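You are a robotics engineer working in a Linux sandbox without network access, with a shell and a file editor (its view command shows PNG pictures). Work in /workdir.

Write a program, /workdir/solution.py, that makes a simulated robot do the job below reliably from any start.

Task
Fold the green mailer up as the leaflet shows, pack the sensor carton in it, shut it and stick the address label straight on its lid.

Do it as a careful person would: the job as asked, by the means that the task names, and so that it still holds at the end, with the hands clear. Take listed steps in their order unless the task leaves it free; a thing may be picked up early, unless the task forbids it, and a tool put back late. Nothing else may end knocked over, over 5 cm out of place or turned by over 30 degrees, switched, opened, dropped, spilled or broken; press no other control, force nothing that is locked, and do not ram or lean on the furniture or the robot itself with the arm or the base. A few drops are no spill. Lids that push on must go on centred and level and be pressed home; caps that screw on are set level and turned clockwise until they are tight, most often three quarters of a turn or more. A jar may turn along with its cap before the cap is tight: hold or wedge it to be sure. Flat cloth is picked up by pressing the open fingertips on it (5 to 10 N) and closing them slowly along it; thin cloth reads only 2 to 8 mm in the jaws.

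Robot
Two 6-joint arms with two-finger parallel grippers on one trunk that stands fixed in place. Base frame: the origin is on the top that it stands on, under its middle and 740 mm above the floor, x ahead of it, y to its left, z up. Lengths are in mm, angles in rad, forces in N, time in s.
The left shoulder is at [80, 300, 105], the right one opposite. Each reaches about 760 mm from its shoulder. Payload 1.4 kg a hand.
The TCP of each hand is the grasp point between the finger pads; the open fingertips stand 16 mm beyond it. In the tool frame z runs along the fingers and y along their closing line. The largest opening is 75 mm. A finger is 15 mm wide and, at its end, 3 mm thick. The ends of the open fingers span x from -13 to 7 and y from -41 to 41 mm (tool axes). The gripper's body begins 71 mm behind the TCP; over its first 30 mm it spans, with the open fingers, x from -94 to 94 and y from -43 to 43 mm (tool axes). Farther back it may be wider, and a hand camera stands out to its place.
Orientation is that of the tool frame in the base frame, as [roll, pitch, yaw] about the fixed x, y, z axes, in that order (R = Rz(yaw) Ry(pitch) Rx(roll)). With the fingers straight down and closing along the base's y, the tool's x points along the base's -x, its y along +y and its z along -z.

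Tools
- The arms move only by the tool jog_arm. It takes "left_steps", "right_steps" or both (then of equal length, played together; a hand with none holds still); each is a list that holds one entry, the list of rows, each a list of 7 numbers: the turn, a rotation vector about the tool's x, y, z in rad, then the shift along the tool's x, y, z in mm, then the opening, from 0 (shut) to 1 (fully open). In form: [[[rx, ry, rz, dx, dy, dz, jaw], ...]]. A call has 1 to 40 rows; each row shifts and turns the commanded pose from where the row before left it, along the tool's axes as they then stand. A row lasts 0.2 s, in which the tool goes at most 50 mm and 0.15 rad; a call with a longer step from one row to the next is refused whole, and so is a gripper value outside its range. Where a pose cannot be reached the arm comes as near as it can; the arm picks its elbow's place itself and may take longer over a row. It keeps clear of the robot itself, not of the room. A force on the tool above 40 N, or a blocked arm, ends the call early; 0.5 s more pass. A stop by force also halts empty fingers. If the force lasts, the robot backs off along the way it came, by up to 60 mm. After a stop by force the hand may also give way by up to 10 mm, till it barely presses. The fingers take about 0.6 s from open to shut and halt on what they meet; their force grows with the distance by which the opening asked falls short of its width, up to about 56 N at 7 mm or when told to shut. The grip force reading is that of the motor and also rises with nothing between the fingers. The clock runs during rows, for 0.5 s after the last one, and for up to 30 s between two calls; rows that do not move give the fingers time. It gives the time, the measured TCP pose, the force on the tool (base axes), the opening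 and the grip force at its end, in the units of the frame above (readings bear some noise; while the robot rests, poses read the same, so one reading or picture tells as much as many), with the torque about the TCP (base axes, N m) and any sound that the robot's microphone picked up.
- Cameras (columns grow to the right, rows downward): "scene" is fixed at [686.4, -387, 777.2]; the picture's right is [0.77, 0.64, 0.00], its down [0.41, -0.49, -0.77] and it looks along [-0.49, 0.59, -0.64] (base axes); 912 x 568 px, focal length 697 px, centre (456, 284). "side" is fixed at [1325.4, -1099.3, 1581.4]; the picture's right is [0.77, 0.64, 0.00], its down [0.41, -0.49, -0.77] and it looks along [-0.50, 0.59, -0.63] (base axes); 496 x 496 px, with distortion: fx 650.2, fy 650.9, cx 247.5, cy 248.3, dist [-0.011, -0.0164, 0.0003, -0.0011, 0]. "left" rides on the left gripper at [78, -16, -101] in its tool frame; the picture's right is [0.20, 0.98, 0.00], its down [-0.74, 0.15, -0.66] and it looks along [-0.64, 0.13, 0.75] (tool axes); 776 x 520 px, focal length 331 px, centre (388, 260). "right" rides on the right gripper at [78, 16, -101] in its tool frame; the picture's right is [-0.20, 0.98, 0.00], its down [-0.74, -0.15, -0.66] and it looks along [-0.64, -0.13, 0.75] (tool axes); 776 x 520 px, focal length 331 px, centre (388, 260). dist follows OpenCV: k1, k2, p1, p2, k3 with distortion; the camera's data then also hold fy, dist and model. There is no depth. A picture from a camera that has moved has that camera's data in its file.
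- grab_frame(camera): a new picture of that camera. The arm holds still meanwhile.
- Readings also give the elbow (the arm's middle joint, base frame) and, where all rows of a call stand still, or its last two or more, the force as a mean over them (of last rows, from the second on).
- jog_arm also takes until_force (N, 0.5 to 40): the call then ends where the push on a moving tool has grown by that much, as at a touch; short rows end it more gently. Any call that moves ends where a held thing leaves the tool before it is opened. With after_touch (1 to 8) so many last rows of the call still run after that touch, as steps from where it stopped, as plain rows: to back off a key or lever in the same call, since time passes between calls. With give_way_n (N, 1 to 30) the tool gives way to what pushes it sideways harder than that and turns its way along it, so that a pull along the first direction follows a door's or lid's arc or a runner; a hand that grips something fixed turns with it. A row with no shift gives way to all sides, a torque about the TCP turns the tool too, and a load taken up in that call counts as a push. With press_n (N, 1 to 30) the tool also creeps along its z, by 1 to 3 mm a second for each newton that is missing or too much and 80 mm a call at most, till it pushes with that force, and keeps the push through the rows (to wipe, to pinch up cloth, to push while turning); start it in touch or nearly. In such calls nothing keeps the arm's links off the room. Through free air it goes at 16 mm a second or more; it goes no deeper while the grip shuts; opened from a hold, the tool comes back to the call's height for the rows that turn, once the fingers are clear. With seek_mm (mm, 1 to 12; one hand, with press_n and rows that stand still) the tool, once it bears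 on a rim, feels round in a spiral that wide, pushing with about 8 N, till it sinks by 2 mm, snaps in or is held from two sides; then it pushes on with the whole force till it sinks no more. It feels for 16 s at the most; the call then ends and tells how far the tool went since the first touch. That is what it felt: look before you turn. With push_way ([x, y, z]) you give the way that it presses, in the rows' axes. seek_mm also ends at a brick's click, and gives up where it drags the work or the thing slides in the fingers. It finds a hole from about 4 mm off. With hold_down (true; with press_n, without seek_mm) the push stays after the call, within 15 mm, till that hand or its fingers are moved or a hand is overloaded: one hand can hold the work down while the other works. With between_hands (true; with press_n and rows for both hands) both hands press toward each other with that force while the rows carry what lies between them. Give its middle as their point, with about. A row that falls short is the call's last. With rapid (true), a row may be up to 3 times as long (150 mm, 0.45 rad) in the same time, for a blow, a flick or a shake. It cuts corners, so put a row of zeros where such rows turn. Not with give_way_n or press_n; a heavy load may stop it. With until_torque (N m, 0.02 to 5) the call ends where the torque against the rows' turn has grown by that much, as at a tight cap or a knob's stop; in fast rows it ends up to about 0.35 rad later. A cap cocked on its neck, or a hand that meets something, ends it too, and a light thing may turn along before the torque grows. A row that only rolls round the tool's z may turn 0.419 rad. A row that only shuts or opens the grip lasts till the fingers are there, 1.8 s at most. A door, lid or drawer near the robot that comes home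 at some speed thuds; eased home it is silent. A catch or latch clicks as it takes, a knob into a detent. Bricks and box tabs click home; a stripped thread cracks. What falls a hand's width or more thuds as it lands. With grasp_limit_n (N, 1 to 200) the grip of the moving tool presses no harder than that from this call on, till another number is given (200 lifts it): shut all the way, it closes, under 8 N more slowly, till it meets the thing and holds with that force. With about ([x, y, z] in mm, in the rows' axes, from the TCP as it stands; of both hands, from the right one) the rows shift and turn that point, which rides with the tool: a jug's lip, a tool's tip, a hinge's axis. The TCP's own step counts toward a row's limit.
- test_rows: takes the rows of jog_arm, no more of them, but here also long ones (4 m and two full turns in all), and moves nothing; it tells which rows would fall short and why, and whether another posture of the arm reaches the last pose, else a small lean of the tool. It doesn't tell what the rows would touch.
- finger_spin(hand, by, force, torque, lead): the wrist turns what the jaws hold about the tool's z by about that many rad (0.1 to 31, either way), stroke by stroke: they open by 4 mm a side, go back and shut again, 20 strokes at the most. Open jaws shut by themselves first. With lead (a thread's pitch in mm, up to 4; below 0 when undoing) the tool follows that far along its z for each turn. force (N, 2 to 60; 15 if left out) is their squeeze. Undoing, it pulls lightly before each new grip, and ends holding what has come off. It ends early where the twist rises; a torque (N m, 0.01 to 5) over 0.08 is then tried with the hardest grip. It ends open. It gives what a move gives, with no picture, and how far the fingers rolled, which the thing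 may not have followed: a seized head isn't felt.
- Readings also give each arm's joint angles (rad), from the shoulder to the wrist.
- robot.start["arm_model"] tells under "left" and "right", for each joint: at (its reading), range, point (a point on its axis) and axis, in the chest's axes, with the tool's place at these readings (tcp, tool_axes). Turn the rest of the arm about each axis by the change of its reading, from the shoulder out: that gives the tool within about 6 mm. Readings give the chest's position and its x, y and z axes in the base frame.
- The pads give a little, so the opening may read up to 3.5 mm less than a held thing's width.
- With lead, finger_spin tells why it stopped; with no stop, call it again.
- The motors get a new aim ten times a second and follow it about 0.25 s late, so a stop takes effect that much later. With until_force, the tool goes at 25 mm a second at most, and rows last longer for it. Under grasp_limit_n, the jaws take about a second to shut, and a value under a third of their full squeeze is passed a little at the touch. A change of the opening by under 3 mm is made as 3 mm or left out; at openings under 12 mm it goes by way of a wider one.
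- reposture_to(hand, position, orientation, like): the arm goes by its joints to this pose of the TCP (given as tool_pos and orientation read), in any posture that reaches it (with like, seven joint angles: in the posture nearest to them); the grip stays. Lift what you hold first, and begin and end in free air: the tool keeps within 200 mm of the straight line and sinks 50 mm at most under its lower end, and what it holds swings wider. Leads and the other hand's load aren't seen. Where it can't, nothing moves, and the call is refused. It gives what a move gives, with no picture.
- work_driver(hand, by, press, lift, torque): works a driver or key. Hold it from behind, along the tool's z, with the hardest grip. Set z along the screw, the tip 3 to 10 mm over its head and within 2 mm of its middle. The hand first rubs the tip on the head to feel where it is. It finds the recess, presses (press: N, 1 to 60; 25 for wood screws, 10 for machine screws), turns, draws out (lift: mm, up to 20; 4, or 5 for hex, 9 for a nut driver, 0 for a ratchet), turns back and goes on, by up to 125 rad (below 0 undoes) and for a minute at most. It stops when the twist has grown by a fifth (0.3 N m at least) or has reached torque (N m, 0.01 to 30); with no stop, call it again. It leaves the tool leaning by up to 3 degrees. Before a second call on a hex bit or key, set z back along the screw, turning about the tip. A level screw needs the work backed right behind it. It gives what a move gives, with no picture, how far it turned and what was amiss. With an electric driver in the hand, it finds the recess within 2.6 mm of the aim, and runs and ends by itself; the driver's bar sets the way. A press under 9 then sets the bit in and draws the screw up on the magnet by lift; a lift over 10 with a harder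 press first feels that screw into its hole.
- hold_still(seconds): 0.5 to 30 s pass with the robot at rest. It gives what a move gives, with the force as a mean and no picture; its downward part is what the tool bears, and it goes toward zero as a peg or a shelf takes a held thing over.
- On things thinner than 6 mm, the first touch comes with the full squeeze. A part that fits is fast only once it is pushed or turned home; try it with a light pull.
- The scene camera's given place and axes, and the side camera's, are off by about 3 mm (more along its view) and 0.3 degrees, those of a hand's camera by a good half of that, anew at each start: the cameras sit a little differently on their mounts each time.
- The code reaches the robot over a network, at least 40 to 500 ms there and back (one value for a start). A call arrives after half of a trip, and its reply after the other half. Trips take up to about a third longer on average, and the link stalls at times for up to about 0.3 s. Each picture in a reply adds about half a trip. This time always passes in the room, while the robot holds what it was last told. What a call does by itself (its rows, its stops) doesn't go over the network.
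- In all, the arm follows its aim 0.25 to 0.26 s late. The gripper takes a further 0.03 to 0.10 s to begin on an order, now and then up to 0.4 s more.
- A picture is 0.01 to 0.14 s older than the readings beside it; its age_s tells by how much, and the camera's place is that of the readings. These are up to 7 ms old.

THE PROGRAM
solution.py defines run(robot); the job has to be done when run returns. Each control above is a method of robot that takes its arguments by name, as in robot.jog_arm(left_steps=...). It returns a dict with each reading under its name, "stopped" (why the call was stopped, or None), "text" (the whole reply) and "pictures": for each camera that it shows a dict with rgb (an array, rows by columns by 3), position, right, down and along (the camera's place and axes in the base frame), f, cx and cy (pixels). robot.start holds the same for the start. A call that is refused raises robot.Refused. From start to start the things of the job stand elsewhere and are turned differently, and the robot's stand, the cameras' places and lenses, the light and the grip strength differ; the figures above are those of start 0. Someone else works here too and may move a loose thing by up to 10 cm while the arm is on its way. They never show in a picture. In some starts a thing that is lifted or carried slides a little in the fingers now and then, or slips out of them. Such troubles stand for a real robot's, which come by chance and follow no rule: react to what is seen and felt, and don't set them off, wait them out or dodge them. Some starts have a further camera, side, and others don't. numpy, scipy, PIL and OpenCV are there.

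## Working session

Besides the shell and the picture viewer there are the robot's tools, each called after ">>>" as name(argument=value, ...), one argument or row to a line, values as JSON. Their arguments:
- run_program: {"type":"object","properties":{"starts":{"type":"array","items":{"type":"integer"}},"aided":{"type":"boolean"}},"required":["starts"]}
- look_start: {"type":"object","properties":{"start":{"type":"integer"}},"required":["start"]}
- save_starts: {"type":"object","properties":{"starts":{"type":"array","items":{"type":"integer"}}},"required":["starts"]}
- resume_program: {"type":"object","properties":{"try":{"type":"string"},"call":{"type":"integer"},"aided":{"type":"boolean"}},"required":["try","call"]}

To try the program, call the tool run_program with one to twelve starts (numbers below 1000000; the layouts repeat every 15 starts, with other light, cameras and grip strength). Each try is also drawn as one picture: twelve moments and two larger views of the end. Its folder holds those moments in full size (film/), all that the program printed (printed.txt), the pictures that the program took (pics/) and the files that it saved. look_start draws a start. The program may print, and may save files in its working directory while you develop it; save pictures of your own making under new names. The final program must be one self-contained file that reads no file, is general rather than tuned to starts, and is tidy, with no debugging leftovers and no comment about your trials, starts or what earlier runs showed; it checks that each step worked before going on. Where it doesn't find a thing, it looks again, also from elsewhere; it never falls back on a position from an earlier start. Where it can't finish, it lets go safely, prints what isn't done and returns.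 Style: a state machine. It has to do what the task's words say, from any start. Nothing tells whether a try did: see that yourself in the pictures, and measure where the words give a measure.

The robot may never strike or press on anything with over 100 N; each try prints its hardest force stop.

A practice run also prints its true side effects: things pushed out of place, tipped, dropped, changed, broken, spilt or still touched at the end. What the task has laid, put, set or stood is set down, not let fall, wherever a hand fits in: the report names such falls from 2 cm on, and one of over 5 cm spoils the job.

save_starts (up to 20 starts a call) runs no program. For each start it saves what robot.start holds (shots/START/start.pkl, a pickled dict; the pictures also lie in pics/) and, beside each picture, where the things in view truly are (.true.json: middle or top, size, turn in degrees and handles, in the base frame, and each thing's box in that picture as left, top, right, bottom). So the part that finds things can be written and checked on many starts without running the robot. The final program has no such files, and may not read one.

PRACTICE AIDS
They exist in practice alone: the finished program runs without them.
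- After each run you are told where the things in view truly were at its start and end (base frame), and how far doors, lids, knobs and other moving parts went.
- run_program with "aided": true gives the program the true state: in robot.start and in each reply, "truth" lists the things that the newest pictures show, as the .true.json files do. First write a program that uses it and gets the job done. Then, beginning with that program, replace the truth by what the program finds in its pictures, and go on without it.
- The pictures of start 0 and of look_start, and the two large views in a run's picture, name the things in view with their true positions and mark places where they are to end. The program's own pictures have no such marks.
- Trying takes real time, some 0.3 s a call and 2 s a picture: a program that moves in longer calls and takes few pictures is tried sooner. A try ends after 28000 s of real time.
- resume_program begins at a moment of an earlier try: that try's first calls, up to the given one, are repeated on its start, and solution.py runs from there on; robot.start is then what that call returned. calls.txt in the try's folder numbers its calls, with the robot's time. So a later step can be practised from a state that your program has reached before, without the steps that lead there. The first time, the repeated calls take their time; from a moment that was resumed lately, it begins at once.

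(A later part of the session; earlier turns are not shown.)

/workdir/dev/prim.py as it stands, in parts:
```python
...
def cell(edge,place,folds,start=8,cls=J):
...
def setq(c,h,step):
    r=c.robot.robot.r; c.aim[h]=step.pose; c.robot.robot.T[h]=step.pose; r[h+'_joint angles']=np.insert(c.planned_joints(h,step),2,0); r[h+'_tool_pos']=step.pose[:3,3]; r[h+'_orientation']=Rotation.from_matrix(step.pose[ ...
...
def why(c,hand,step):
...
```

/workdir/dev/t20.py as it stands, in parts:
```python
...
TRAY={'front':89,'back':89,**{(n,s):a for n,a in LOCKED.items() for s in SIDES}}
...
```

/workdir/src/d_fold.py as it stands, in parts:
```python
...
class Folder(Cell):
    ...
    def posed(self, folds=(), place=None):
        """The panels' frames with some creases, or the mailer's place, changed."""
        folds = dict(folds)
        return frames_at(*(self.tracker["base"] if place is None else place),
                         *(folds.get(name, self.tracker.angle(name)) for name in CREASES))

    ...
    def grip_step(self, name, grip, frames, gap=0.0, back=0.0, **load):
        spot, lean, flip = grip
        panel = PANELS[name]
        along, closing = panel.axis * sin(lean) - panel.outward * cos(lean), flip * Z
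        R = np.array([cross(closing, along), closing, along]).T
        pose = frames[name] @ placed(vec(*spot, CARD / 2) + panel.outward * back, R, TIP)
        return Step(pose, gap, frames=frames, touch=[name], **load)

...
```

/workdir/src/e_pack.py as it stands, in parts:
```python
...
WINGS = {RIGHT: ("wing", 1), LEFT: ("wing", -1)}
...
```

```bash
cd /workdir; cat dev/h.py dev/dj.py dev/dry.py dev/prim.py dev/t20.py dev/t25.py
```

```text
"""development harness: logging proxy, checkpoints, truth"""
import sys,os,pickle,glob,json,time
sys.path.insert(0,'/workdir/src')
from c_motion import *
np.set_printoptions(precision=1,suppress=True,linewidth=200)
TN={'front wall':'front','back wall':'back','lid':'lid','tuck flap':'tuck'}
for s_,w in ((1,'right'),(-1,'left')):
    TN.update({w+' front ear':('front ear',s_),w+' back ear':('back ear',s_),w+' outer wall':('outer',s_),w+' wall top':('top',s_),w+' inner wall':('inner',s_),w+' lid wing':('wing',s_)})
def ab(n): return n[:2].upper() if isinstance(n,str) else ''.join(w[0] for w in n[0].split())+'+-'[n[1]<0]
class Proxy:
    def __init__(s,robot,model=None,calls=0):
        s.robot=robot; s.start=dict(robot.start); s.calls=calls; s.log=[]; s.truth={}; s.Refused=getattr(robot,'Refused',Exception); s.r=s.start; s.dry=getattr(robot,'dry',False) is True; s.tag=''
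        if model: s.start['arm_model']=model
        s.note(s.start)
    def note(s,r):
        for t in r.get('truth') or []: s.truth[t['name'].replace('green mailer','').strip()]=t
    def __getattr__(s,n):
        def f(**a):
            r=getattr(s.robot,n)(**a); s.calls+=1; s.note(r)
            if n=='grab_frame': s.log.append(dict(tag=s.tag,cam=a['camera'],pic=r['pictures'][a['camera']],r={k:v for k,v in s.r.items() if k not in('pictures','text')},truth=list(s.truth.values()),call=s.calls))
            elif n!='test_rows':
                s.r=r; x=[l for l in r['text'].split('\n') if l and not l.startswith(('t:','left_','right_','chest','left joints','right joints'))]
                if x or r['stopped']: print('  TEXT',s.calls,r['stopped'],[l[:160] for l in x if l!=r['stopped']])
            return r
        return f
    def save(s):
        if not s.dry: pickle.dump(s.log,open('log.pkl','wb'))
    def angles(s): return {TN[n]:t['now'] for n,t in s.truth.items() if n in TN}
    def base(s): t=s.truth['']; return vec(t['centre'][0],t['centre'][1],(t['yaw']-90+180)%360-180)
    def done(s,n):
        A=s.angles(); ok=lambda k:A.get(('outer',k),0)>88 and A.get(('top',k),0)+A.get(('inner',k),0)>176
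        return (ok(1) and ok(-1)) if n in('front','back') else not isinstance(n,str) and n[0]!='wing' and ok(n[1])
    def ang(s,*tag):
        print(*tag,' '.join(f"{ab(n)}={a:.0f}" for n,a in s.angles().items() if abs(a)>1.5 and not s.done(n)),'|',s.base(),s.truth['']['tilt'],'c%d'%s.calls,flush=True)
def adopt(c):
    """put the truth into the tracker"""
    p=c.robot; t=c.tracker
    if p.dry and getattr(c,'adopted',0): return
    c.adopted=1; b=p.base(); d=b-t['base']; d[2]=(d[2]+180)%360-180
    if abs(d[2])>90: b[2]+=180; d[2]=(d[2]+360)%360-180
    if np.abs(d).max()>1.5: t.reset('base',b,[1,1,.6])
    for n,a in p.angles().items(): t.reset(n,a,1 if abs(a)>1 else .2)
def see(c,*cams,tag=''):
    c.robot.tag=tag
    for cam in cams:
        v=c.view(cam)
        if not c.robot.dry: m=sum(c.tracker.update(v,3).values()); c.robot.log[-1]['tracker']=(c.tracker.x.copy(),c.tracker.P.copy()); print('  see',cam[0],m,end='')
    print()
def checkpoint(c,name):
    p=c.robot
    if p.dry: return
    d={k:v for k,v in c.__dict__.items() if k not in('robot','readings','arms','tracker')}
    pickle.dump(dict(d=d,x=c.tracker.x,P=c.tracker.P,calls=p.calls,model=p.start['arm_model'],truth=p.truth,r={k:v for k,v in c.readings.items() if k!='pictures'}),open(f'ck_{name}.pkl','wb')); print('CHECKPOINT',name,p.calls)
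def begin(robot,ck=None,start=None,calls=0,cls=None):
    cls=cls or Cell
    if ck:
        k=pickle.load(open(glob.glob('/workdir/runs/%s*/ck_%s.pkl'%ck)[0],'rb'))
        if getattr(robot,'dry',0) is True: robot.load(k['r'],k['model'],k['d']['aim'])
        p=Proxy(robot,k['model'],k['calls']); p.truth={**k['truth'],**({} if p.dry else p.truth)}; p.start={**k['r'],**p.start}; p.r=p.start
        c=cls(p); c.__dict__.update(k['d']); c.tracker.x,c.tracker.P=k['x'],k['P']; return c,p
    p=Proxy(robot,pickle.load(open(f'/workdir/shots/{start%15}/start.pkl','rb'))['arm_model'] if start is not None else None,calls); return cls(p),p
def show(c,h,tag='',pt=TIP):
    T=inv(c.tracker.base())@c.pose(h); print(' ',tag,h[0],apply(T,pt),'z',T[:3,2].round(2).tolist(),'F',vec(*c.readings[h+'_contact_force']),'gap',c.gap(h),'grip',c.readings[h+'_gripper_force'])
from h import *
import d_fold,e_pack
def block(lo,hi,step=12):
    g=cuboid(*[np.linspace(a,b,int((b-a)/step)+2) for a,b in zip(lo,hi)])
    return g[(np.isclose(g,lo)|np.isclose(g,hi))[:,:2].any(1)|np.isclose(g[:,2],hi[2])]
class Dev:
    verbose=True; cheat=True
    def trace(s,tag,h=None,d=None):
        if d is not None: tag+=' '+''.join(str(d).replace('np.float64','').replace('array','').replace('.,',',').split())[:70]
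        if h: T=inv(s.tracker.base())@s.pose(h); print(f"  {tag} {h[0]} {apply(T,TIP)} F{vec(*s.readings[h+'_contact_force']).round()} gap {s.gap(h):.1f}/{s.readings[h+'_gripper_force']:.0f}",end=' ')
        else: print(' ',tag,end=' ')
        if s.robot.dry: print()
        else: s.robot.ang()
    def look(s,*cams):
        p=s.robot
        if p.dry: return {n:vec(30,30) for n in PANELS}
        k=len(p.log); before=(s.tracker.x.copy(),s.tracker.P.copy()); m=super().look(*cams); p.log[k]['before']=before
        if s.verbose:
            e={n:s.tracker.angle(n)-a for n,a in p.angles().items()}; d=s.tracker['base']-p.base(); d[2]=(d[2]+180)%360-180
            print('   look',k,''.join(c[0] for c in cams),sum(m.values()).astype(int),'err',d,*[f'{ab(n)}{x:+.0f}' for n,x in e.items() if abs(x)>1.8],*[f'[{ab(n)}={s.tracker.angle(n):.0f}]' for n in CREASES if n not in e and abs(s.tracker.angle(n))>2])
            if s.cheat and (np.abs(d).max()>7 or max(map(abs,e.values()))>6): print('   ADOPT'); s.tracker.x,s.tracker.P=before; adopt(s); d_fold.Folder.look(s,*cams)
        return m
    def aims(s,hand,steps):
        if s.robot.dry: steps=[Step(t.pose,t.gap) for t in steps]
        return super().aims(hand,steps)
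    def choose(s,what,steps_of,options):
        try: return super().choose(what,steps_of,options)
        except Failed:
            import prim; prim.explain(s,steps_of,options); raise
    def truth_things(s):
        t=s.robot.truth; a,b=t['sensor carton'],t['address label']
        s.things['carton']=apply(frame(vec(*a['centre'])*(1,1,0),rot(Z,a['yaw'])),block((-58,-28,0),(58,28,32)))
        s.things['dispenser']=apply(frame(vec(*b['centre'])*(1,1,0),rot(Z,b['yaw']-90)),block((-98,-57,0),(20,57,75)))
class J(Dev,e_pack.Packer): pass
"""python3 dry.py [run prefix|sN] : runs exp.run on a kinematic stand-in"""
from h import *
import mont,io,contextlib
class Fake:
    dry=True
    def __init__(s,st,r={},truth=None):
        s.st=st; s.truth=truth; s.load({**st,**r},st['arm_model'])
    def load(s,r,model,aim=None):
        s.start={**r,'arm_model':model,'truth':s.truth}; s.r=dict(s.start); s.k={h:Arm(s.start,h) for h in HANDS}; s.T=dict(aim) if aim else {h:read_pose(s.r,h) for h in HANDS}; s.rows=0
    def test_rows(s,**a): return {'text':''}
    def reposture_to(s,hand,position,orientation,like): s.T[hand]=frame(position,Rotation.from_euler('xyz',orientation).as_matrix()); return dict(s.r,text='',stopped=None)
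    def hold_still(s,**a): return dict(s.r,text='',stopped=None)
    def jog_arm(s,**a):
        s.r=dict(s.r,text='',stopped=None,truth=None); s.rows+=3+max(len(v[0]) for k,v in a.items() if 'steps' in k)
        for h in HANDS:
            q=read_joints(s.r,h)
            for r in a.get(h+'_steps',[[]])[0]:
                assert np.linalg.norm(r[:3])<.15 and np.linalg.norm(r[3:6])<50
                s.T[h]=s.T[h]@frame(r[3:6],rotv(r[:3])); q1=s.k[h].solve(s.T[h]); m=s.k[h].margin(q1); q=q if q1 is None else q1; s.r[h+'_finger_gap']=max(2.4,75*r[6])
                if m<-.03: print('  DRY short',h,q.round(2).tolist())
            s.r[h+'_tool_pos']=s.T[h][:3,3]; s.r[h+'_orientation']=Rotation.from_matrix(s.T[h][:3,:3]).as_euler('xyz'); s.r[h+'_joint angles']=np.insert(q,2,0)
        return s.r
    def grab_frame(s,camera): return {'pictures':{camera:s.st['pictures'][camera]}}
def fake(a):
    if a.startswith('s'):
        n=int(a[1:]); r={}; truth=json.load(open(glob.glob(f'/workdir/shots/{n}/pics/*scene*.true.json')[0]))
    else: l=mont.load(a)[-1]; r,truth=l['r'],l['truth']; n=int(glob.glob(f'/workdir/runs/{a}*')[0].split('start')[1])%15
    return Fake(pickle.load(open(f'/workdir/shots/{n}/start.pkl','rb')),r,truth['things'] if isinstance(truth,dict) else truth)
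if __name__=='__main__':
    import exp
    f=fake(sys.argv[1] if len(sys.argv)>1 else 's8'); t0=time.time(); exp.run(f); print('dry ok, robot s',f.rows*.2,'cpu',round(time.time()-t0,1))
"""offline feasibility: a cell with a made-up state"""
from dj import *
from d_fold import *
import dry,io,contextlib
def cell(edge,place,folds,start=8,cls=J):
    c,p=begin(dry.fake(f's{start}'),cls=cls); c.truth_things(); c.table_edge=edge; t=c.tracker
    for h in HANDS: t.reset((h,'flex'),0,1e-6)
    t.reset('base',place,1)
    for n,a in folds.items(): t.reset(n,a,1)
    for h in HANDS:
        c.aim[h]=PARKING[h]; r=p.robot.r; p.robot.T[h]=PARKING[h]; r[h+'_joint angles']=np.insert(c.parking[h],2,0); r[h+'_tool_pos']=PARKING[h][:3,3]; r[h+'_orientation']=Rotation.from_matrix(PARKING[h][:3,:3]).as_euler('xyz')
    c.readings=p.robot.r
    return c
class Stop(Exception): pass
def fmt(d): return str(d).replace('np.float64','').replace(' ','')
def setq(c,h,step):
    r=c.robot.robot.r; c.aim[h]=step.pose; c.robot.robot.T[h]=step.pose; r[h+'_joint angles']=np.insert(c.planned_joints(h,step),2,0); r[h+'_tool_pos']=step.pose[:3,3]; r[h+'_orientation']=Rotation.from_matrix(step.pose[:3,:3]).as_euler('xyz'); r[h+'_finger_gap']=3; c.readings=r
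class Probe(J):
    out=''; detail=False
    def approach(s,what,steps_of,options):
        r=s.ranked(steps_of,options,1)
        hold=what.startswith(('take','hold','brace'))
        if s.detail and not(hold and r): explain(s,steps_of,options)
        s.out+=' '.join(f'{s.rate(h,steps_of(*d),-99):.0f} {h[0]} {fmt(d)[:s.width]}' for _,h,d in r) or '--'
        if hold and r:
            _,h,d=r[0]; st=list(steps_of(*d))[-1]; setq(s,h,st); s.holding[h]=lambda:0; s.out+=' || '
            if what.startswith('take'): B=st.frames['base']; s.tracker['base'][:]=(*B[:2,3],np.degrees(np.arctan2(B[1,0],B[0,0]))); s.tracker.reset('front',89,1); raise Held()
            if what.startswith('brace'): raise Held()
            return h,d
        raise Stop()
    def move(s,*a,**k): pass
    def trace(s,*a): pass
    def take(s,*a):
        try: J.take(s,*a)
        except Held: pass
    def brace(s,*a):
        try: super().brace(*a)
        except Held: pass
class Held(Exception): pass
def probe(edge,place,folds,f,start=8,detail=False,width=50):
    c=cell(edge,place,folds,start,Probe); t0=time.time(); c.detail=detail; c.width=width
    try: f(c)
    except Stop: pass
    except Failed as e: c.out+=str(e)
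    return f'{c.out} [{time.time()-t0:.1f}s]'
PN=['tipA','tipB','rootA','rootB','rail','motor','stalk','cam']
def why(c,hand,step):
    q=c.planned_joints(hand,step)
    if q is None: return -99,'far'
    arm=c.arms[hand]; mm=np.minimum(q-arm.limits[:,0],arm.limits[:,1]-q); res=[(np.degrees(mm.min())-3,'j%d'%mm.argmin())]
    tool,pts,_=c.tracker.true_chain(hand,q); fr=step.frames or c.tracker.frames(); ob=Obstacles(c,hand,step.frames,skip=step.touch)
    for pn,part in list(zip(PN,arm.hand_parts(step.gap)))[2:]:
        res.append((ob.over_table(apply(tool,part.cloud))+2,pn+'/table'))
        for n,P in PANELS.items():
            if n not in step.touch: res.append((part.distance(apply(inv(tool)@fr[n],P.cloud))+.5,pn+'/'+ab(n)))
        for n,cl in c.things.items():
            if n not in step.touch: res.append((part.distance(apply(inv(tool),cl))+.5,pn+'/'+n))
    for i,l in enumerate(arm.links(pts)[1:]): res.append((min(capsule_distance(ob.cloud,*l),ob.over_table(l[1])-l[2])+2,'link%d'%(i+1)))
    res.append((ob.clearances(q,step.gap)[2]+.1,'robot'))
    o=opposite(hand)
    if o in c.holding:
        To=c.tracker.true_chain(o,c.joints(o))[0]
        for pn,part in zip(PN,arm.hand_parts(step.gap)):
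            for on,op in zip(PN,c.arms[o].hand_parts(c.gap(o))): res.append((part.distance(apply(inv(tool)@To,op.cloud))/2.5-2,pn+'/o.'+on))
    return min(res)
def explain(c,steps_of,options,n=4):
    out=[]
    for b,h,d in options:
        st=list(steps_of(*d)); out.append((min(c.rate(h,[s],-40) for s in st),h,d,st))
    for r,h,d,st in sorted(out,key=lambda o:-o[0])[:n]: print('    ',h[0],''.join(fmt(d).split())[:40],' '.join('%.0f:%s'%w if w[0]<12 else '.' for w in (why(c,h,s) for s in st)))
from prim import *
import e_pack
TRAY={'front':89,'back':89,**{(n,s):a for n,a in LOCKED.items() for s in SIDES}}
def carton(c):
    a=c.robot.truth['sensor carton']; return frame(vec(*a['centre'])*(1,1,0),rot(Z,a['yaw']))
if __name__=='__main__':
  for edge,st in ((394,1),(345,2)):
    for y in (-50,0,50):
        print(edge,y,'pack',probe(edge,(edge-62,y,-180),TRAY,lambda c:c.pack(carton(c)),st))
        for h in HANDS: print(edge,y,'tuck',probe(edge,(edge-62,y,-180),TRAY,lambda c:(c.take(h,vec(edge-62,y,-180)),c.fold_tuck(115)),st,width=40))
        for h in HANDS:
          for low in (35,45): print(edge,y,'wing',low,probe(edge,(edge-62,y,-180),{**TRAY,'tuck':64},lambda c:c.approach('w',c.wing_steps,c.wing_options(h,low)),st))
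from t20 import *
W={('wing',1):50,('wing',-1):50}
for x in (332,295):
  for lean,wa in product((30,37,44,51),(50,35)):
    c=cell(x+62,(x,0,-180),{**TRAY},1,Probe); c.things.pop('carton')
    best=[]
    for flip in SIDES:
        wing=('wing',-1); grip=((-188,-106),-lean,-flip)
        pre=[why(c,LEFT,s) for s in c.wing_steps(LEFT,lean,flip)]
        st=[c.grip_step(wing,grip,c.posed({**W,wing:wa,'lid':29,'tuck':t})) for t in (0,45,85,130)]
        w=[why(c,LEFT,s) for s in st]; best.append((min(pre)[0],flip,min(pre),w,st))
    _,flip,pre,w,st=max(best,key=lambda b:b[0])
    print(x,lean,wa,flip,'pre %.0f:%s |'%pre,' '.join('%.0f:%s'%a for a in w),end=' | ')
    setq(c,LEFT,st[0]); c.holding[LEFT]=0
    for n,a in {**W,wing:wa,'lid':29}.items(): c.tracker.reset(n,a,1)
    r=[]
    for aim in product((1,),(0,25),(30,40,50),SIDES):
        ws=[why(c,RIGHT,s) for s in c.tuck_steps(*aim)[3:]]; r.append((min(ws),aim))
    print('%.0f:%s'%max(r)[0],max(r)[1])
```

```bash
cd /workdir; cat src/d_fold.py
```

```text
from c_motion import *
from contextlib import suppress
from itertools import islice, product
from functools import lru_cache, partial


# ---------------------------------------------------------------- working the card

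LID_BACK = 8  # degrees by which the lid is kept leaning back
GRIP = 48    # N
EAR_STAGES = (-25, 0, 35, 70, 105, 145)
LOCKED = {"outer": 90, "top": 80, "inner": 100, "front ear": 90, "back ear": 90}
SPRUNG = {"outer": 51, "top": 50, "inner": 40}
KEEPS = 0.6  # share of a fold that stays after it has been held for some seconds


@lru_cache(maxsize=500)
def frames_at(x, y, yaw, *angles):
    return panel_frames(frame((x, y, 0), rot(Z, yaw)), dict(zip(CREASES, angles)))


class Folder(Cell):
    """Ways to lift, grip, drag and fold the mailer's panels."""

    def posed(self, folds=(), place=None):
        """The panels' frames with some creases, or the mailer's place, changed."""
        folds = dict(folds)
        return frames_at(*(self.tracker["base"] if place is None else place),
                         *(folds.get(name, self.tracker.angle(name)) for name in CREASES))

    def expect(self, folds=(), sigma=6.0, shift=3.0, place=None):
        """Tell the tracker what a move should have done."""
        for name, angle in dict(folds).items():
            self.tracker.reset(name, angle, sigma)
        if place is not None:
            self.tracker["base"][:] = place
        self.tracker.loosen("base", [shift, shift, shift / 2])

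    def look(self, *cameras):
        matches = [self.tracker.update(self.view(camera), 3) for camera in cameras]
        return {name: sum(match[name] for match in matches) for name in PANELS}

    def calibrate(self, hand, count):
        """Look at the mailer from several sides, so that the tracker learns the arm's errors."""
        random, obstacles = np.random.default_rng(0), Obstacles(self, hand, other=self.where(opposite(hand)))
        eye, gaze = vec(78, -16 if hand == LEFT else 16, -101), vec(-0.64, 0.13 if hand == LEFT else -0.13, 0.75)
        poses, used = [], [self.joints(hand)]
        for _ in range(1500):
            first, tilt, second = random.random(3) * (360, 50, 360)
            R = rot(Z, first) @ rot(Y, 180 + tilt) @ rot(Z, second)
            target = apply(self.tracker.base(), random.uniform((-60, -50, 0), (30, 50, 0)))
            pose = placed(target - R @ gaze * random.uniform(190, 290), R, eye)
            if (R @ gaze)[2] < -0.55 and len(poses) < 40:
                q = self.arms[hand].solve(pose)
                if self.arms[hand].margin(q) > 0.15 and obstacles.room(q, 0) > 35:
                    poses.append((pose, q))
        for index in range(count if poses else 0):
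            gaps = [min(np.linalg.norm((q - old) * (1, 1, 1, 1, 1, 0.6)) for old in used) for _, q in poses]
            pose, q = poses[np.argmax(gaps) if index else np.argmin(gaps)]
            used.append(q)
            self.travel(hand, pose)
            self.look(hand)

    def arrive(self, hand, steps):
        first = next(iter(steps))
        self.travel(hand, first.pose, first.gap)
        self.look(hand)

    def approach(self, what, steps_of, options):
        """Choose a plan for one hand, go to its first step and look from there."""
        try:
            for self.berth in BERTHS:
                hand, details = self.choose(what, steps_of, options)
                self.park(opposite(hand))
                with suppress(Crowded):
                    self.arrive(hand, steps_of(*details))
                    if self.passes(hand, self.aims(hand, steps_of(*details))):
                        self.trace(what, hand, details)
                        return hand, details
            raise Failed("found no room between the arms to " + what)
        finally:
            self.berth = BERTHS[0]

    # While one hand works, the other presses the mailer's base onto the table.

    def press_steps(self, spot, heading, pitch, roll, force=18):
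        base = self.tracker.base()
        R, point = base[:3, :3] @ aimed(heading, pitch, roll), apply(base, (*spot, CARD + 3 * cos(pitch)))
        down = placed(point, R, TIP)
        return [Step(frame(20 * Z - R[:, 2] * 25) @ down), Step(frame(4 * Z) @ down),
                *[Step(frame(-2 * Z) @ down, force=-2 * Z)] * 3, Step(down, force=-force * Z)]

    def press(self, hand, meanwhile):
        """Hold the base down, clear of the mailer as it will stand `meanwhile`."""
        side = 1 if hand == LEFT else -1

        def steps_of(*hold):
            above, *_, down = self.press_steps(*hold)
            return [above] + [Step(down.pose, frames=frames, touch=["base"]) for frames in meanwhile]

        options = [((turn - pitch) / 10 - u / 5, hand, ((u, -side * 40), side * (90 + turn), pitch, roll))
                   for u, turn, pitch, roll in product((5, 25), (-30, 0, 20, 40), (45, 60, 75), (0, 90, -90, 180))]
        _, hold = self.approach("hold the base down", steps_of, options)
        self.move(hand, self.press_steps(*hold)[:-1], 10)
        self.hold_down(hand, 17, 0)
        self.trace("holds", hand)
        self.expect(shift=2)

    def unpress(self, hand):
        pose = self.pose(hand)
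        self.move(hand, [Step(pose), Step(frame(20 * Z - pose[:3, 2] * 25) @ pose)], 12)

    def slide(self, shift):
        """Draw the flat blank along the table under a fingertip."""
        def steps_of(*hold):
            steps, pull = self.press_steps((-35, 0), *hold, 7), 4 * unit(shift) - 8 * Z
            return steps + [Step(frame(shift * t) @ steps[-1].pose, force=pull) for t in (0, 0.65, 1.3)]

        options = [(pitch / 10, hand, (heading, pitch, roll))
                   for hand, heading, pitch, roll in product(HANDS, (0, 90, -90), (90, 70, 50), (0, 180))]
        hand, details = self.approach("slide the blank", steps_of, options)
        self.move(hand, steps_of(*details), 10)
        self.trace("slid", hand)
        self.unpress(hand)
        self.expect(shift=5 + 0.25 * np.linalg.norm(shift), place=self.tracker["base"] + 0.9 * shift)
        self.look("scene", hand)

    # The front wall is first lifted where it juts over the table's edge: one fingertip presses behind
    # its crease, the other takes its cut edge, and the hand swings about the first.

    def pinch_steps(self, across, swing, flip):
        panel, frames = PANELS["front"], self.posed()
        outward, axis = (frames["base"][:3, :3] @ v for v in (panel.outward, panel.axis))
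        R = attitude(-Z, flip * axis)
        side = np.sign(R[:, 1] @ outward)
        edge = apply(frames["front"], (HALF_DEPTH + WALL, across, CARD / 2))
        behind = min(22.0, 68 - WALL * cos(self.tracker.angle("front")))
        press = apply(frames["base"], (HALF_DEPTH - behind, across, CARD))
        dip = min(0.0, edge[2] - 13.5)

        def step(height, gap, force, turned):
            inner = TIP - side * (gap / 2 + 1.5) * Y
            pose = placed(press - outward * 1.5 + height * Z, rot(axis, turned) @ R, inner)
            return Step(pose, gap, -force * Z, inner, axis * 3 * (turned - dip), frames, ["front"])

        return [step(40 + edge[2], 75, 0, dip), step(5, 75, 0, dip), step(-2, 75, 2, dip), step(0, 75, 18, dip)] + [
            step(0, 67 - 12 * t * t, 18 + 4 * t, dip + (swing - dip) * t) for t in np.linspace(0, 1, 8)] + [
            step(45, 75, 0, swing)]

    def overhang(self, across):
        return apply(self.tracker.base(), (HALF_DEPTH + WALL, across, 0))[0] - self.table_edge

    def pinch_up(self, places):
        options = [(swing / 2, hand, (across, swing, flip))
                   for swing, hand, across, flip in product((45, 38, 31, 24), HANDS, places, SIDES)]
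        hand, details = self.approach("lift the front wall", self.pinch_steps, options)
        steps = self.pinch_steps(*details)
        for step in steps[4:-1]:
            step.gap = 0
        self.move(hand, steps[:2], 20)
        self.trim(hand, steps[1], np.eye(3)[:2], 1)
        self.move(hand, steps[2:3] * 3 + steps[3:4], 6)
        self.trace("pressed", hand)
        self.move(hand, steps[4:5] * 3, 20, grasp_limit_n=9)
        self.trace("pinched", hand)
        self.move(hand, steps[5:-1], 10, turn=0.06)
        self.trace("swung", hand)
        self.wait(4)
        self.move(hand, [Step(steps[-2].pose, 75)], 20)
        self.move(hand, steps[-1:], 20)
        rest = self.tracker.angle("front")
        self.expect({"front": max(rest, 0.5 * rest + 0.8 * details[1])}, 10, 6)
        self.look("scene", hand)

    # A raised panel is gripped by its faces; the fingers may come steeper than it stands.

    def grip_step(self, name, grip, frames, gap=0.0, back=0.0, **load):
        spot, lean, flip = grip
        panel = PANELS[name]
        along, closing = panel.axis * sin(lean) - panel.outward * cos(lean), flip * Z
        R = np.array([cross(closing, along), closing, along]).T
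        pose = frames[name] @ placed(vec(*spot, CARD / 2) + panel.outward * back, R, TIP)
        return Step(pose, gap, frames=frames, touch=[name], **load)

    def grip_depth(self, name, grip):
        return PANELS[name].length - PANELS[name].outward @ (vec(*grip[0], 0) - PANELS[name].crease)

    def scoop_steps(self, name, grip, steep):
        """From clear of the panel's edge to open fingers that have bent it up toward the angle `steep`."""
        rest, depth = self.tracker.angle(name), self.grip_depth(name, grip)
        edge = vec(*grip[0], 0) + PANELS[name].outward * depth
        final = self.posed({name: steep})
        for angle, slack, back in [(rest, 14, depth + 12), (rest, 14, 0)] + [
                (rest + (steep - rest) * t, 6 + 4 * t, 0) for t in (0.25, 0.5, 0.75, 1)]:
            frames = self.posed({name: angle})
            gap = max(13.0, depth * np.tan(np.radians(steep - angle)) + CARD / cos(steep - angle) + slack)
            step = self.grip_step(name, grip, final, gap, back)
            shift = apply(frames[name], edge) - apply(final[name], edge)
            step.pose[:3, 3] += shift + final[name][:3, 2] * (gap - CARD - slack) / 2
            step.frames = frames
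            yield step

    def scoop(self, hand, name, grip, steep):
        steps = list(self.scoop_steps(name, grip, steep))
        self.move(hand, steps[:2], 12)
        self.trace("around", hand)
        if steep - self.tracker.angle(name) > 5:
            self.move(hand, steps[2:], 5)
        self.set_gap(hand, 0, grasp_limit_n=GRIP)
        self.trace("gripped", hand)
        if not 1 < self.gap(hand) < 6:
            self.move(hand, steps[1::-1], 12)
            self.expect({name: self.tracker.angle(name)}, 10, 12)
            raise Failed("the fingers missed a panel")
        self.expect({name: steep}, 3, 4)

    def let_go(self, hand, name, grip):
        self.draw_off(hand, 24, (self.grip_depth(name, grip) + 16) / cos(grip[1]))

    def drag_way(self, goal):
        """Places that lead the mailer to the goal, turning it clockwise, clear of the other things."""
        start = self.tracker["base"].copy()
        outline = apply(inv(self.tracker.base()), np.vstack([apply(T, PANELS[name].cloud[::4])
                                                             for name, T in self.posed({"front": 90}).items()]))
        things = cKDTree(np.vstack([*self.things.values(), BALL * 55])[:, :2])
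        turn = goal[2] - start[2]
        count = int(max(abs(turn) / 14, np.linalg.norm(goal[:2] - start[:2]) / 30)) + 1
        way = [start]
        for left in range(count, 0, -1):
            plain = way[-1] + (goal - way[-1]) / left
            turned = (outline @ rot(Z, plain[2]).T)[:, :2]

            def cost(place):
                room = things.query(turned + place[:2], distance_upper_bound=60)[0].min()
                return (np.linalg.norm(place - plain) + 4 * max(0, 30 - room)
                        + 4 * max(0, place[0] + turned[:, 0].mean() - self.table_edge + 35))

            way.append(min(plain + cuboid(range(-30, 31, 10), range(-30, 31, 10), [0]), key=cost)
                       if left > 1 else goal)
        return way

    def front_grips(self, depth):
        return [((HALF_DEPTH + WALL - depth, v), lean, flip)
                for v, lean, flip in product((0, -30, 30, -55, 55), range(-40, 41, 10), SIDES)]

    def drag(self, goal):
        """Grip the front wall and take the mailer toward the goal, as far as one grip allows."""
        way, rest = self.drag_way(goal), self.tracker.angle("front")
        upright = max(rest, 88)
        stages = [self.posed({"front": upright}, place) for place in way]
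        settled = max(rest, 0.52 * upright)

        def leaving(grip, end):
            for back in (0, 0, 38):
                step = self.grip_step("front", grip, stages[end], 24 + 0.6 * (upright - settled), back)
                step.pose[:3, 3] -= stages[end]["front"][:3, 2] * (step.gap - 20) / 2
                yield step

        def steps_of(grip, steep, end):
            yield from islice(self.scoop_steps("front", grip, steep), 2)
            yield from leaving(grip, end)
            yield from (self.grip_step("front", grip, frames) for frames in stages[end::-2])

        options = [(3 * end - extra / 8, hand, (grip, rest + extra, end)) for end, extra, hand, grip
                   in product(range(len(way) - 1, 0, -2), (0, 20, 34, 47), HANDS, self.front_grips(22))
                   if rest + extra <= max(rest, 85)]
        hand, (grip, steep, end) = self.approach("drag the mailer", steps_of, options)
        self.scoop(hand, "front", grip, steep)
        raising = [self.posed({"front": angle}) for angle in np.linspace(steep, upright, 4)[1:]]
        self.move(hand, [self.grip_step("front", grip, frames, force=-Z) for frames in raising + stages[1:end + 1]], 16)
        self.trim(hand, self.grip_step("front", grip, stages[end]), np.eye(3)[:2], 1)
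        self.trace("dragged %d of %d" % (end, len(way) - 1), hand)
        self.move(hand, list(leaving(grip, end)))
        self.expect({"front": settled}, 6, 8, way[end])
        self.look("scene", hand)

    def take(self, hand, place):
        """Grip the front wall, bring the mailer to a place and hold it down there."""
        rest, side = self.tracker.angle("front"), 1 if hand == RIGHT else -1
        start = self.tracker["base"].copy()
        stages = [self.posed({"front": 89}, start + (place - start) * t) for t in np.linspace(0, 1, 5)]

        def steps_of(grip):
            return [*islice(self.scoop_steps("front", grip, rest), 2),
                    *(self.grip_step("front", grip, frames) for frames in stages[::2])]

        options = [(lean + v / 2, hand, (((HALF_DEPTH + WALL - 17, side * v), side * lean, -side),))
                   for lean, v in product((30, 37, 44), (38, 46))]
        self.release()
        _, (grip,) = self.approach("take the mailer", steps_of, options)
        self.scoop(hand, "front", grip, rest)
        self.move(hand, [self.grip_step("front", grip, frames, force=-Z) for frames in stages], 16)
        self.trim(hand, self.grip_step("front", grip, stages[-1]), np.eye(3)[:2], 1)
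        self.hold_down(hand, 16, 24)
        self.expect({"front": 89}, 3, 6, place)
        self.trace("holds", hand)
        self.look("scene")

    def carry_to(self, place):
        """Slide the mailer to a place with the hand that holds it, and let go."""
        (hand, (unloaded, gap)), before = self.holding.popitem(), self.tracker.base()
        self.expect(shift=5, place=place)
        self.play({hand: [(unloaded, 0), (self.tracker.base() @ inv(before) @ unloaded, 0)]}, 12)
        self.draw_off(hand, gap, 45)
        self.look("scene", hand)

    def fold_front(self, top):
        rest = self.tracker.angle("front")
        settled = max(rest, KEEPS * top)

        def sweep(grip, angles):
            return [self.grip_step("front", grip, self.posed({"front": angle}), force=-4 * Z) for angle in angles]

        def steps_of(grip, steep):
            yield from islice(self.scoop_steps("front", grip, steep), 2)
            yield from sweep(grip, (100, top))

        options = [(-extra / 8, hand, (grip, rest + extra))
                   for extra, hand, grip in product((0, 12, 24), HANDS, self.front_grips(28))]
        hand, (grip, steep) = self.approach("fold the front wall", steps_of, options)
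        self.scoop(hand, "front", grip, steep)
        self.move(hand, sweep(grip, np.linspace(steep, top, 8)[1:]))
        self.trace("over", hand)
        self.wait(9)
        self.move(hand, sweep(grip, np.linspace(top, settled, 6)[1:]))
        self.expect({"front": settled}, 4, 6)
        self.let_go(hand, "front", grip)
        self.look("scene", hand)

    # The back wall is folded by a wing of the lid: up to plumb while the other hand holds the base,
    # then over it while the hand itself pushes the crease onto the table.

    def back_step(self, wing, grip, back, bend, push=0.0, moment=0.0):
        """`push` (N) is downward, `moment` (N mm) is the one that the back wall's crease resists with."""
        frames = self.posed({"back": back, "lid": -LID_BACK * min(1, back / 60), wing: bend})
        forward = (moment / WALL + push * cos(back)) / max(sin(back), 0.5)
        step = self.grip_step(wing, grip, frames, force=forward * frames["base"][:3, 0] - push * Z)
        step.point = apply(inv(step.pose), apply(frames["lid"], (-115, wing[1] * 30, 0)))
        step.touch += ["lid"]
        return step

    def wing_grips(self, leans):
        return [(hand, ("wing", s), ((-180, s * 103), lean * s, flip))
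                for (hand, s), lean, flip in product(((LEFT, -1), (RIGHT, 1)), leans, SIDES)]

    def raise_back(self, top):
        rest = self.tracker.angle("back")

        def raising(wing, grip, bend, last, count):
            return [self.back_step(wing, grip, rest + (top - rest) * t, bend + (last - bend) * t)
                    for t in np.linspace(0, 1, count)]

        def steps_of(wing, grip, bend, last):
            return [*islice(self.scoop_steps(wing, grip, bend), 2), *raising(wing, grip, bend, last, 4),
                    self.back_step(wing, grip, KEEPS * top, last)]

        options = [(-(bend + last) / 4, hand, (wing, grip, bend, last)) for (hand, wing, grip), bend, last
                   in product(self.wing_grips((-30, -15, 0, 15, 30)), (15, 25, 35, 45), (0, 15, 30)) if last <= bend]
        hand, (wing, grip, bend, last) = self.approach_held(
            "raise the back wall", steps_of, options, lambda s: [(10, 0), (10, -45 * s), (30, -45 * s)])
        self.scoop(hand, wing, grip, bend)
        self.move(hand, raising(wing, grip, bend, last, 10)[1:])
        self.trace("up", hand)
        self.wait(6)
        self.move(hand, [self.back_step(wing, grip, back, last) for back in np.linspace(top, KEEPS * top, 5)[1:]])
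        self.expect({"back": KEEPS * top, "lid": 0, wing: last}, 6, 3)
        self.let_go(hand, wing, grip)
        self.expect({wing: max(0, 0.5 * bend - 8)}, 6, 1)
        self.look("scene", hand)

    def fold_back(self, top, seconds):
        """The other hand holds the mailer until the wall is plumb."""
        rest, (holder,) = self.tracker.angle("back"), self.holding
        hand, plumb = opposite(holder), min(top, 85)

        def steps_of(wing, grip, bend, last):
            return [*islice(self.scoop_steps(wing, grip, bend), 2), self.back_step(wing, grip, plumb, bend),
                    self.back_step(wing, grip, top, last)]

        options = [(-(bend - last) / 4, hand, (wing, grip, bend + self.tracker.angle(wing), last))
                   for (by, wing, grip), bend, last
                   in product(self.wing_grips((-60, -45, -30, -15, 15, 30, 45, 60)), (0, 12, 24), (0, -12)) if by == hand]
        holding, self.holding = self.holding, {} if top > 100 else self.holding
        try:
            _, (wing, grip, bend, last) = self.choose("fold the back wall", steps_of, options)
        finally:
            self.holding = holding
        self.arrive(hand, steps_of(wing, grip, bend, last))
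        self.scoop(hand, wing, grip, bend)

        def swing(start, end, push, moments):
            self.move(hand, [self.back_step(wing, grip, back, np.interp(back, (plumb, 150), (bend, last)),
                                            push, moment) for back, moment in np.linspace((start, moments[0]), (end, moments[1]), 7)[1:]])

        swing(rest, plumb, 0, (80, 180))
        self.trace("plumb", hand)
        if top > 100:
            self.move(hand, [self.back_step(wing, grip, plumb, bend, 12, 180)])
            self.expect({"back": plumb, "lid": -LID_BACK, wing: bend}, 6, 2)
            self.release()
            self.park(holder)
            self.trace("alone", hand)
            swing(plumb, top, 12, (200, 330))
            self.trace("over", hand)
            self.wait(seconds)
            swing(top, 92, 10, (250, 40))
        self.move(hand, [self.back_step(wing, grip, 92, 0, 0, 80)])
        self.trim(hand, self.back_step(wing, grip, 92, 0))
        self.trace("returned", hand)
        self.expect({"back": 85, "lid": 0, wing: 0}, 6, 6)
        self.let_go(hand, wing, grip)
        self.look("scene", hand)

    # An ear is swept round by the shut fingers.

    def touching(self, name, spot, R, frames):
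        """The pose at which the shut fingers just touch the outside of a panel, their tip by `spot`."""
        pose = placed(apply(frames[name], (*spot, 0)), R, TIP)
        fingers = np.vstack([part.cloud for part in self.arms[LEFT].hand_parts(0)[:2]])
        local = apply(inv(frames[name]) @ pose, fingers)
        depth = local[PANELS[name].depth_inside(local[:, :2]) > -2, 2].max()
        return frame(-frames[name][:3, 2] * depth) @ pose

    def ear_steps(self, name, top, aims, height, count=5):
        """`aims` are the fingers' heading (from straight inward to the back), pitch and roll at EAR_STAGES."""
        panel, rest = PANELS[name], self.tracker.angle(name)
        side, spot = name[1], (np.sign(panel.corners[0, 0]) * (HALF_DEPTH + height), name[1] * 127)
        steps = []
        for angle in [rest - 25, *np.linspace(rest, top, count)]:
            heading, pitch, roll = (np.interp(angle, EAR_STAGES, values) for values in aims)
            R = self.tracker.base()[:3, :3] @ aimed(-side * (90 + heading), pitch, side * roll)
            frames = self.posed({name: angle})
            push = max(0, panel.stiffness * min(angle - rest, 0.42 * angle + 7) / 38)
            steps.append(Step(self.touching(name, spot, R, frames), force=push * frames[name][:3, 2],
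                              frames=self.posed({name: max(angle, rest)}), touch=[name]))
        pose = steps[0].pose
        return [Step(frame(-pose[:3, 2] * 35) @ pose)] + steps

    def fold_ear(self, name, top):
        hand, rest = RIGHT if name[1] > 0 else LEFT, self.tracker.angle(name)
        if name[0] == "back ear":
            aims = [(vec(10, 35, 60, 78, 82, 92) + turn, vec(45, 38, 43, 44, 42, 36) + tilt,
                     vec(-60, -85, -120, -145, -158, -180) + roll)
                    for turn, tilt, roll in product((0, -10, -20), (0, -5, 6), (0, -12, 12))]
        else:
            aims = [np.outer(aim, np.ones(6)) for aim in product((10, -5, -20), (35, 50, 65), (0, 90, -90, 180))]
        options = [(-height / 2, hand, (top, aim, height)) for aim, height in product(aims, (14, 20, 26))]
        hand, details = self.approach("fold an ear", partial(self.ear_steps, name), options)
        steps = self.ear_steps(name, *details, 12)
        self.move(hand, steps, 12)
        self.trace("swept", hand)
        self.trim(hand, steps[-1])
        self.trace("trimmed", hand)
        self.wait(7)
        self.expect({name: max(rest, 0.57 * top)}, 6, 2)
        self.tracker.loosen(name[0][:-4], 7 if name[0] == 'back ear' else 1)
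        self.correction[hand][:] = 0
        self.move(hand, self.ear_steps(name, *details)[::-1], 15)
        self.look("scene", hand)

    # A side flap lies flat. Tipping the mailer onto it by the front wall starts its crease.

    def tipped(self, side, angle):
        base = self.tracker.base() @ turn_about(vec(0, side * HALF_WIDTH, 0), X, -side * angle)
        angles = {name: self.tracker.angle(name) for name in CREASES}
        return panel_frames(base, {**angles, "front": 88, ("outer", side): max(angle, angles["outer", side])})

    def tip_over(self, side, top):
        rest = self.tracker.angle("front")

        def tipping(grip, angles):
            for angle in angles:
                frames = self.tipped(side, angle)
                step = self.grip_step("front", grip, frames, force=-5 * Z * min(1, angle / 15))
                step.point = apply(inv(step.pose), apply(frames["outer", side], (50, side * 135, 0)))
                yield step

        def steps_of(grip):
            return [*islice(self.scoop_steps("front", grip, rest), 2), *tipping(grip, (0, top / 2, top))]

        options = [(side * grip[0][1] / 8, hand, (grip,)) for hand, grip in product(HANDS, self.front_grips(26))]
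        hand, (grip,) = self.approach("tip the mailer", steps_of, options)
        self.scoop(hand, "front", grip, rest)
        self.move(hand, list(tipping(grip, np.linspace(0, top, 7))))
        self.trace("tipped", hand)
        self.wait(5)
        self.move(hand, list(tipping(grip, np.linspace(top, 0, 7))))
        self.trace("down", hand)
        self.expect({"front": 85, ("outer", side): 0.5 * top}, 7, 8)
        self.let_go(hand, "front", grip)
        self.look("scene", hand)

    # The side is rolled up by the open hand: the upper fingertip leads the inner wall up, over and down
    # into the mailer, the lower one comes to bear on the outer wall, and shutting clicks the tabs home.

    def roll_step(self, side, hold, outer, curl, reach, pitch, gap, push):
        """The upper fingertip is on the inner wall, `reach` from its crease, and pushes it with `push` N."""
        along, first, last, flip = hold
        lean = np.interp(outer + curl, (45, 125), (first, last))
        frames = self.posed({("outer", side): outer, ("top", side): curl, ("inner", side): curl, "lid": -LID_BACK})
        fingers = vec(0, -side * cos(pitch), -sin(pitch)) * cos(lean) - X * sin(lean)
        closing = flip * vec(0, -side * sin(pitch), cos(pitch))
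        R = self.tracker.base()[:3, :3] @ np.array([cross(closing, fingers), closing, fingers]).T
        upper = TIP + flip * Y * (gap / 2 + np.interp(curl, (20, 60), (3, 0)))
        wall = frames["inner", side]
        pose = placed(apply(wall, (along, side * (153 + reach), -7 * sin(lean))), R, upper)
        touch = [(name, side) for name in ("outer", "top", "inner")]
        return Step(pose, gap, push * wall[:3, 2], upper, frames=frames, touch=touch)

    def roll_steps(self, side, hold, low):
        rest = self.tracker.angle(("outer", side))
        stages = [(rest, 0, 42, low, 14, 0), (max(rest, 45), 3, 40, low, 20, 1.5), (68, 8, 38, low, 45, 2),
                  (90, 14, 37, low + 4, 66, 3), (90, 30, 36, 48, 66, 4), (90, 45, 36, 58, 56, 4),
                  (90, 60, 34, 70, 42, 3), (90, 72, 33, 82, 30, 1.5), (90, 82, 34, 90, 26, 0)]
        steps = [self.roll_step(side, hold, *stage) for stage in stages]
        under = frame(-9 * Z) @ steps[0].pose
        away = frame(self.tracker.base()[:3, 1] * side * 34) @ under
        return [Step(away, 14), Step(under, 14, touch=steps[0].touch)] + steps

    def roll_side(self, side):
        hand = RIGHT if side > 0 else LEFT
        options = [(-abs(last - first) / 8 - low / 6, hand, ((along, first, last, flip), low))
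                   for (along, last), first, flip, low
                   in product(((27, 13), (22, 20), (17, 28)), (-10, 0, 10, 20), SIDES, (25, 35, 45))]
        hand, details = self.approach("roll up a side", partial(self.roll_steps, side), options)
        steps = self.roll_steps(side, *details)
        self.move(hand, steps, 8)
        self.trim(hand, steps[-1])
        self.trace("rolled", hand)
        self.set_gap(hand, 0, grasp_limit_n=200)
        self.trace("shut", hand)
        clicks, unloaded = self.readings["text"].count("click"), self.aim[hand]
        self.set_gap(hand, 0, grasp_limit_n=16)
        for _ in range(5):
            if clicks < 2 and apply(self.pose(hand), TIP)[2] > 7:
                self.bear(hand, -8 * Z)
                self.trace("down", hand)
                clicks += self.readings["text"].count("click")
        self.play({hand: [(frame((self.pose(hand) - unloaded)[2, 3] * Z) @ unloaded, 0)]}, 8)
        self.draw_off(hand, 24, 75)
        self.expect({(name, side): angle for name, angle in (LOCKED if clicks else SPRUNG).items()}, 3, 3)
        self.look("scene", hand)
        return clicks
```

```bash
cd /workdir/dev; cat > t40.py <<'E'
from t20 import *
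def gs(c,hand,lean,flip,folds,place,spot=(-188,106),gap=0):
    w=WINGS[hand]; return c.grip_step(w,((spot[0],w[1]*spot[1]),w[1]*lean,w[1]*flip),c.posed(folds,place),gap)
from e_pack import *
for x in (332,283):
  for y,yaw in ((0,0),(50,0),(-50,0),(0,25),(0,-25),(50,-25),(50,25)):
    place=(x,y,-180+yaw); c=cell(x+62,place,TRAY,1,Probe); c.things.pop('carton'); out=[]
    for tr,lr,fr in product((0,25),(30,48),SIDES):
        h=gs(c,RIGHT,lr,fr,{('wing',1):tr},place); c.holding={}
        wh=why(c,RIGHT,h)
        if wh[0]<0: continue
        setq(c,RIGHT,h); c.holding[RIGHT]=0
        for ll,fl in product((35,48,60,72),SIDES):
            ws=[why(c,LEFT,gs(c,LEFT,ll,fl,{('wing',1):tr,('wing',-1):a},place)) for a in (tr,86,115,135)]
            out.append((min(min(ws),wh)[0],tr,lr,fr,ll,fl,wh,ws))
    for o in sorted(out,reverse=True)[:2]: print(x,y,yaw,o[1:6],'%.0f:%s |'%o[6],' '.join('%.0f:%s'%w for w in o[7]))
E
time python3 t40.py
```

```text
332 0 0 (25, 48, 1, 48, 1) 17:rootA/TU | 17:rootB/TU 6:rootB/TU -4:rootB/TU -9:rail/TU
332 0 0 (25, 30, 1, 48, 1) 31:j2 | 17:rootB/TU 6:rootB/TU -4:rootB/TU -9:rail/TU
332 50 0 (25, 48, 1, 35, 1) 17:rootA/TU | 35:rootB/TU 26:rootB/o.rail 13:rootB/TU -2:rail/TU
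332 50 0 (25, 30, 1, 35, 1) 32:j2 | 35:rootB/TU 27:rootB/TU 13:rootB/TU -2:rail/TU
332 -50 0 (25, 48, 1, 72, 1) 17:rootA/TU | -6:rootB/TU -8:rail/TU -14:rail/TU -15:rail/TU
332 -50 0 (25, 30, 1, 72, 1) 32:j2 | -6:rootB/TU -8:rail/TU -14:rail/TU -15:rail/TU
332 0 25 (25, 48, 1, 72, 1) 17:rootA/TU | -6:rootB/TU -8:rail/TU -14:rail/TU -15:rail/TU
332 0 25 (25, 48, -1, 72, 1) 10:j5 | -6:rootB/TU -8:rail/TU -14:rail/TU -15:rail/TU
332 0 -25 (25, 48, 1, 35, 1) 17:rootA/TU | 32:j3 26:rootB/o.rail 13:rootB/TU -2:rail/TU
332 0 -25 (25, 30, 1, 35, 1) 15:j2 | 32:j3 27:rootB/TU 13:rootB/TU -2:rail/TU
332 50 -25 (25, 48, 1, 35, 1) 17:rootA/TU | 22:j3 26:rootB/o.rail 13:rootB/TU -2:rail/TU
332 50 -25 (25, 30, 1, 35, 1) 19:j2 | 22:j3 27:rootB/TU 13:rootB/TU -2:rail/TU
332 50 25 (25, 48, 1, 72, 1) 17:rootA/TU | -6:rootB/TU -8:rail/TU -14:rail/TU -15:rail/TU
332 50 25 (25, 48, -1, 72, 1) 0:j5 | -6:rootB/TU -8:rail/TU -14:rail/TU -15:rail/TU
283 0 0 (25, 48, 1, 48, 1) 17:rootA/TU | 17:rootB/TU 6:rootB/TU -4:rootB/TU -9:rail/TU
283 0 0 (25, 30, 1, 48, 1) 22:j2 | 17:rootB/TU 6:rootB/TU -4:rootB/TU -9:rail/TU
283 50 0 (25, 48, 1, 35, 1) 17:rootA/TU | 27:j1 23:j1 13:rootB/TU -7:j3
283 50 0 (25, 30, 1, 35, 1) 24:j2 | 27:j1 23:j1 13:rootB/TU -7:j3
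283 -50 0 (0, 48, 1, 60, -1) 17:j3 | -1:j5 -9:j5 8:j3 -11:j3
283 -50 0 (0, 48, -1, 60, -1) 18:j3 | -1:j5 -9:j5 8:j3 -11:j3
283 0 25 (25, 48, 1, 72, 1) 17:rootA/TU | -6:rootB/TU -8:rail/TU -14:rail/TU -15:rail/TU
283 0 25 (25, 48, -1, 72, 1) 7:j5 | -6:rootB/TU -8:rail/TU -14:rail/TU -15:rail/TU
283 0 -25 (25, 48, 1, 35, 1) 17:rootA/TU | 34:j4 26:rootB/o.rail 13:rootB/TU -2:rail/TU
283 0 -25 (25, 30, 1, 35, 1) 5:j1 | 34:j4 27:rootB/TU 13:rootB/TU -2:rail/TU
283 50 -25 (25, 48, 1, 35, 1) 17:rootA/TU | 26:j3 23:j2 13:rootB/TU -2:rail/TU
283 50 -25 (25, 30, 1, 35, 1) 14:j2 | 26:j3 23:j2 13:rootB/TU -2:rail/TU
283 50 25 (0, 48, 1, 60, -1) 1:j3 | -8:j5 16:j3 1:j3 -10:j3
283 50 25 (0, 48, -1, 60, -1) 5:j3 | -8:j5 16:j3 1:j3 -10:j3
real	0m13.971s
user	0m13.975s
sys	0m0.080s
```

```bash
cd /workdir/dev; cat > t40.py <<'E'
from t20 import *
def gs(c,hand,lean,flip,folds,place,spot=(-188,106),gap=0):
    w=WINGS[hand]; return c.grip_step(w,((spot[0],w[1]*spot[1]),w[1]*lean,w[1]*flip),c.posed(folds,place),gap)
from e_pack import *
if __name__=='__main__':
 for x in (332,290):
  for y,yaw in ((25,0),(50,0),(80,0),(0,-20),(30,-20),(60,-20),(0,-40),(30,-40)):
    place=(x,y,-180+yaw); c=cell(x+62,place,TRAY,1,Probe); c.things.pop('carton'); out=[]
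    for tr,lr,fr in product((10,),(30,42),(1,)):
        h=gs(c,RIGHT,lr,fr,{('wing',1):tr},place); c.holding={}
        wh=why(c,RIGHT,h)
        if wh[0]<0: continue
        setq(c,RIGHT,h); c.holding[RIGHT]=0
        for ll,fl in product((15,20,25,30,35),(1,)):
            ws=[why(c,LEFT,gs(c,LEFT,ll,fl,{('wing',1):tr,('wing',-1):a},place)) for a in (0,45,86,115,135)]
            out.append((min(min(ws),wh)[0],tr,lr,fr,ll,fl,wh,ws))
    for o in sorted(out,reverse=True)[:1]: print(x,y,yaw,o[1:6],'%.0f:%s |'%o[6],' '.join('%.0f:%s'%w for w in o[7]))
E
time python3 t40.py
```

```text
332 25 0 (10, 42, 1, 35, 1) 27:rootA/TU | 23:j3 26:j2 27:rootB/TU 13:rootB/TU -6:j3
332 50 0 (10, 42, 1, 35, 1) 27:rootA/TU | 16:j3 26:j2 27:rootB/TU 13:rootB/TU -2:rail/TU
332 80 0 (10, 42, 1, 25, 1) 27:rootA/TU | 4:j3 15:j2 14:j2 23:rail/o.rail 1:j3
332 0 -20 (10, 42, 1, 35, 1) 27:rootA/TU | -8:j3 34:rail/o.rootA 27:rootB/TU 13:rootB/TU -2:rail/TU
332 30 -20 (10, 42, 1, 35, 1) 27:rootA/TU | -13:j3 34:rail/o.rootA 27:rootB/TU 13:rootB/TU -2:rail/TU
332 60 -20 (10, 42, 1, 35, 1) 27:rootA/TU | -18:j3 34:rail/o.rootA 27:rootB/TU 13:rootB/TU -2:rail/TU
332 0 -40 (10, 42, 1, 35, 1) 20:j1 | -99:far 34:rail/o.rootA 27:rootB/TU 13:rootB/TU -2:rail/TU
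332 30 -40 (10, 42, 1, 35, 1) 24:j1 | -99:far 34:rail/o.rootA 27:rootB/TU 13:rootB/TU -2:rail/TU
290 25 0 (10, 42, 1, 35, 1) 27:rootA/TU | 25:j3 20:j1 27:rootB/TU 13:rootB/TU -10:j3
290 50 0 (10, 42, 1, 35, 1) 27:rootA/TU | 18:j3 17:j1 24:j1 13:rootB/TU -6:j3
290 80 0 (10, 42, 1, 35, 1) 27:rootA/TU | 10:j3 16:j1 18:j1 13:rootB/TU -2:rail/TU
290 0 -20 (10, 42, 1, 30, 1) 24:j1 | -1:j3 28:j2 23:j2 19:rootB/TU 1:rail/TU
290 30 -20 (10, 42, 1, 35, 1) 27:rootA/TU | -5:j3 33:j2 25:j2 13:rootB/TU -2:rail/TU
290 60 -20 (10, 42, 1, 35, 1) 27:rootA/TU | -11:j3 33:j2 22:j2 13:rootB/TU -2:rail/TU
290 0 -40 (10, 42, 1, 35, 1) 11:j1 | -99:far 34:rail/o.rootA 27:rootB/TU 13:rootB/TU -2:rail/TU
290 30 -40 (10, 42, 1, 35, 1) 17:j1 | -99:far 34:rail/o.rootA 27:rootB/TU 13:rootB/TU -2:rail/TU
real	0m4.951s
user	0m5.068s
sys	0m0.076s
```

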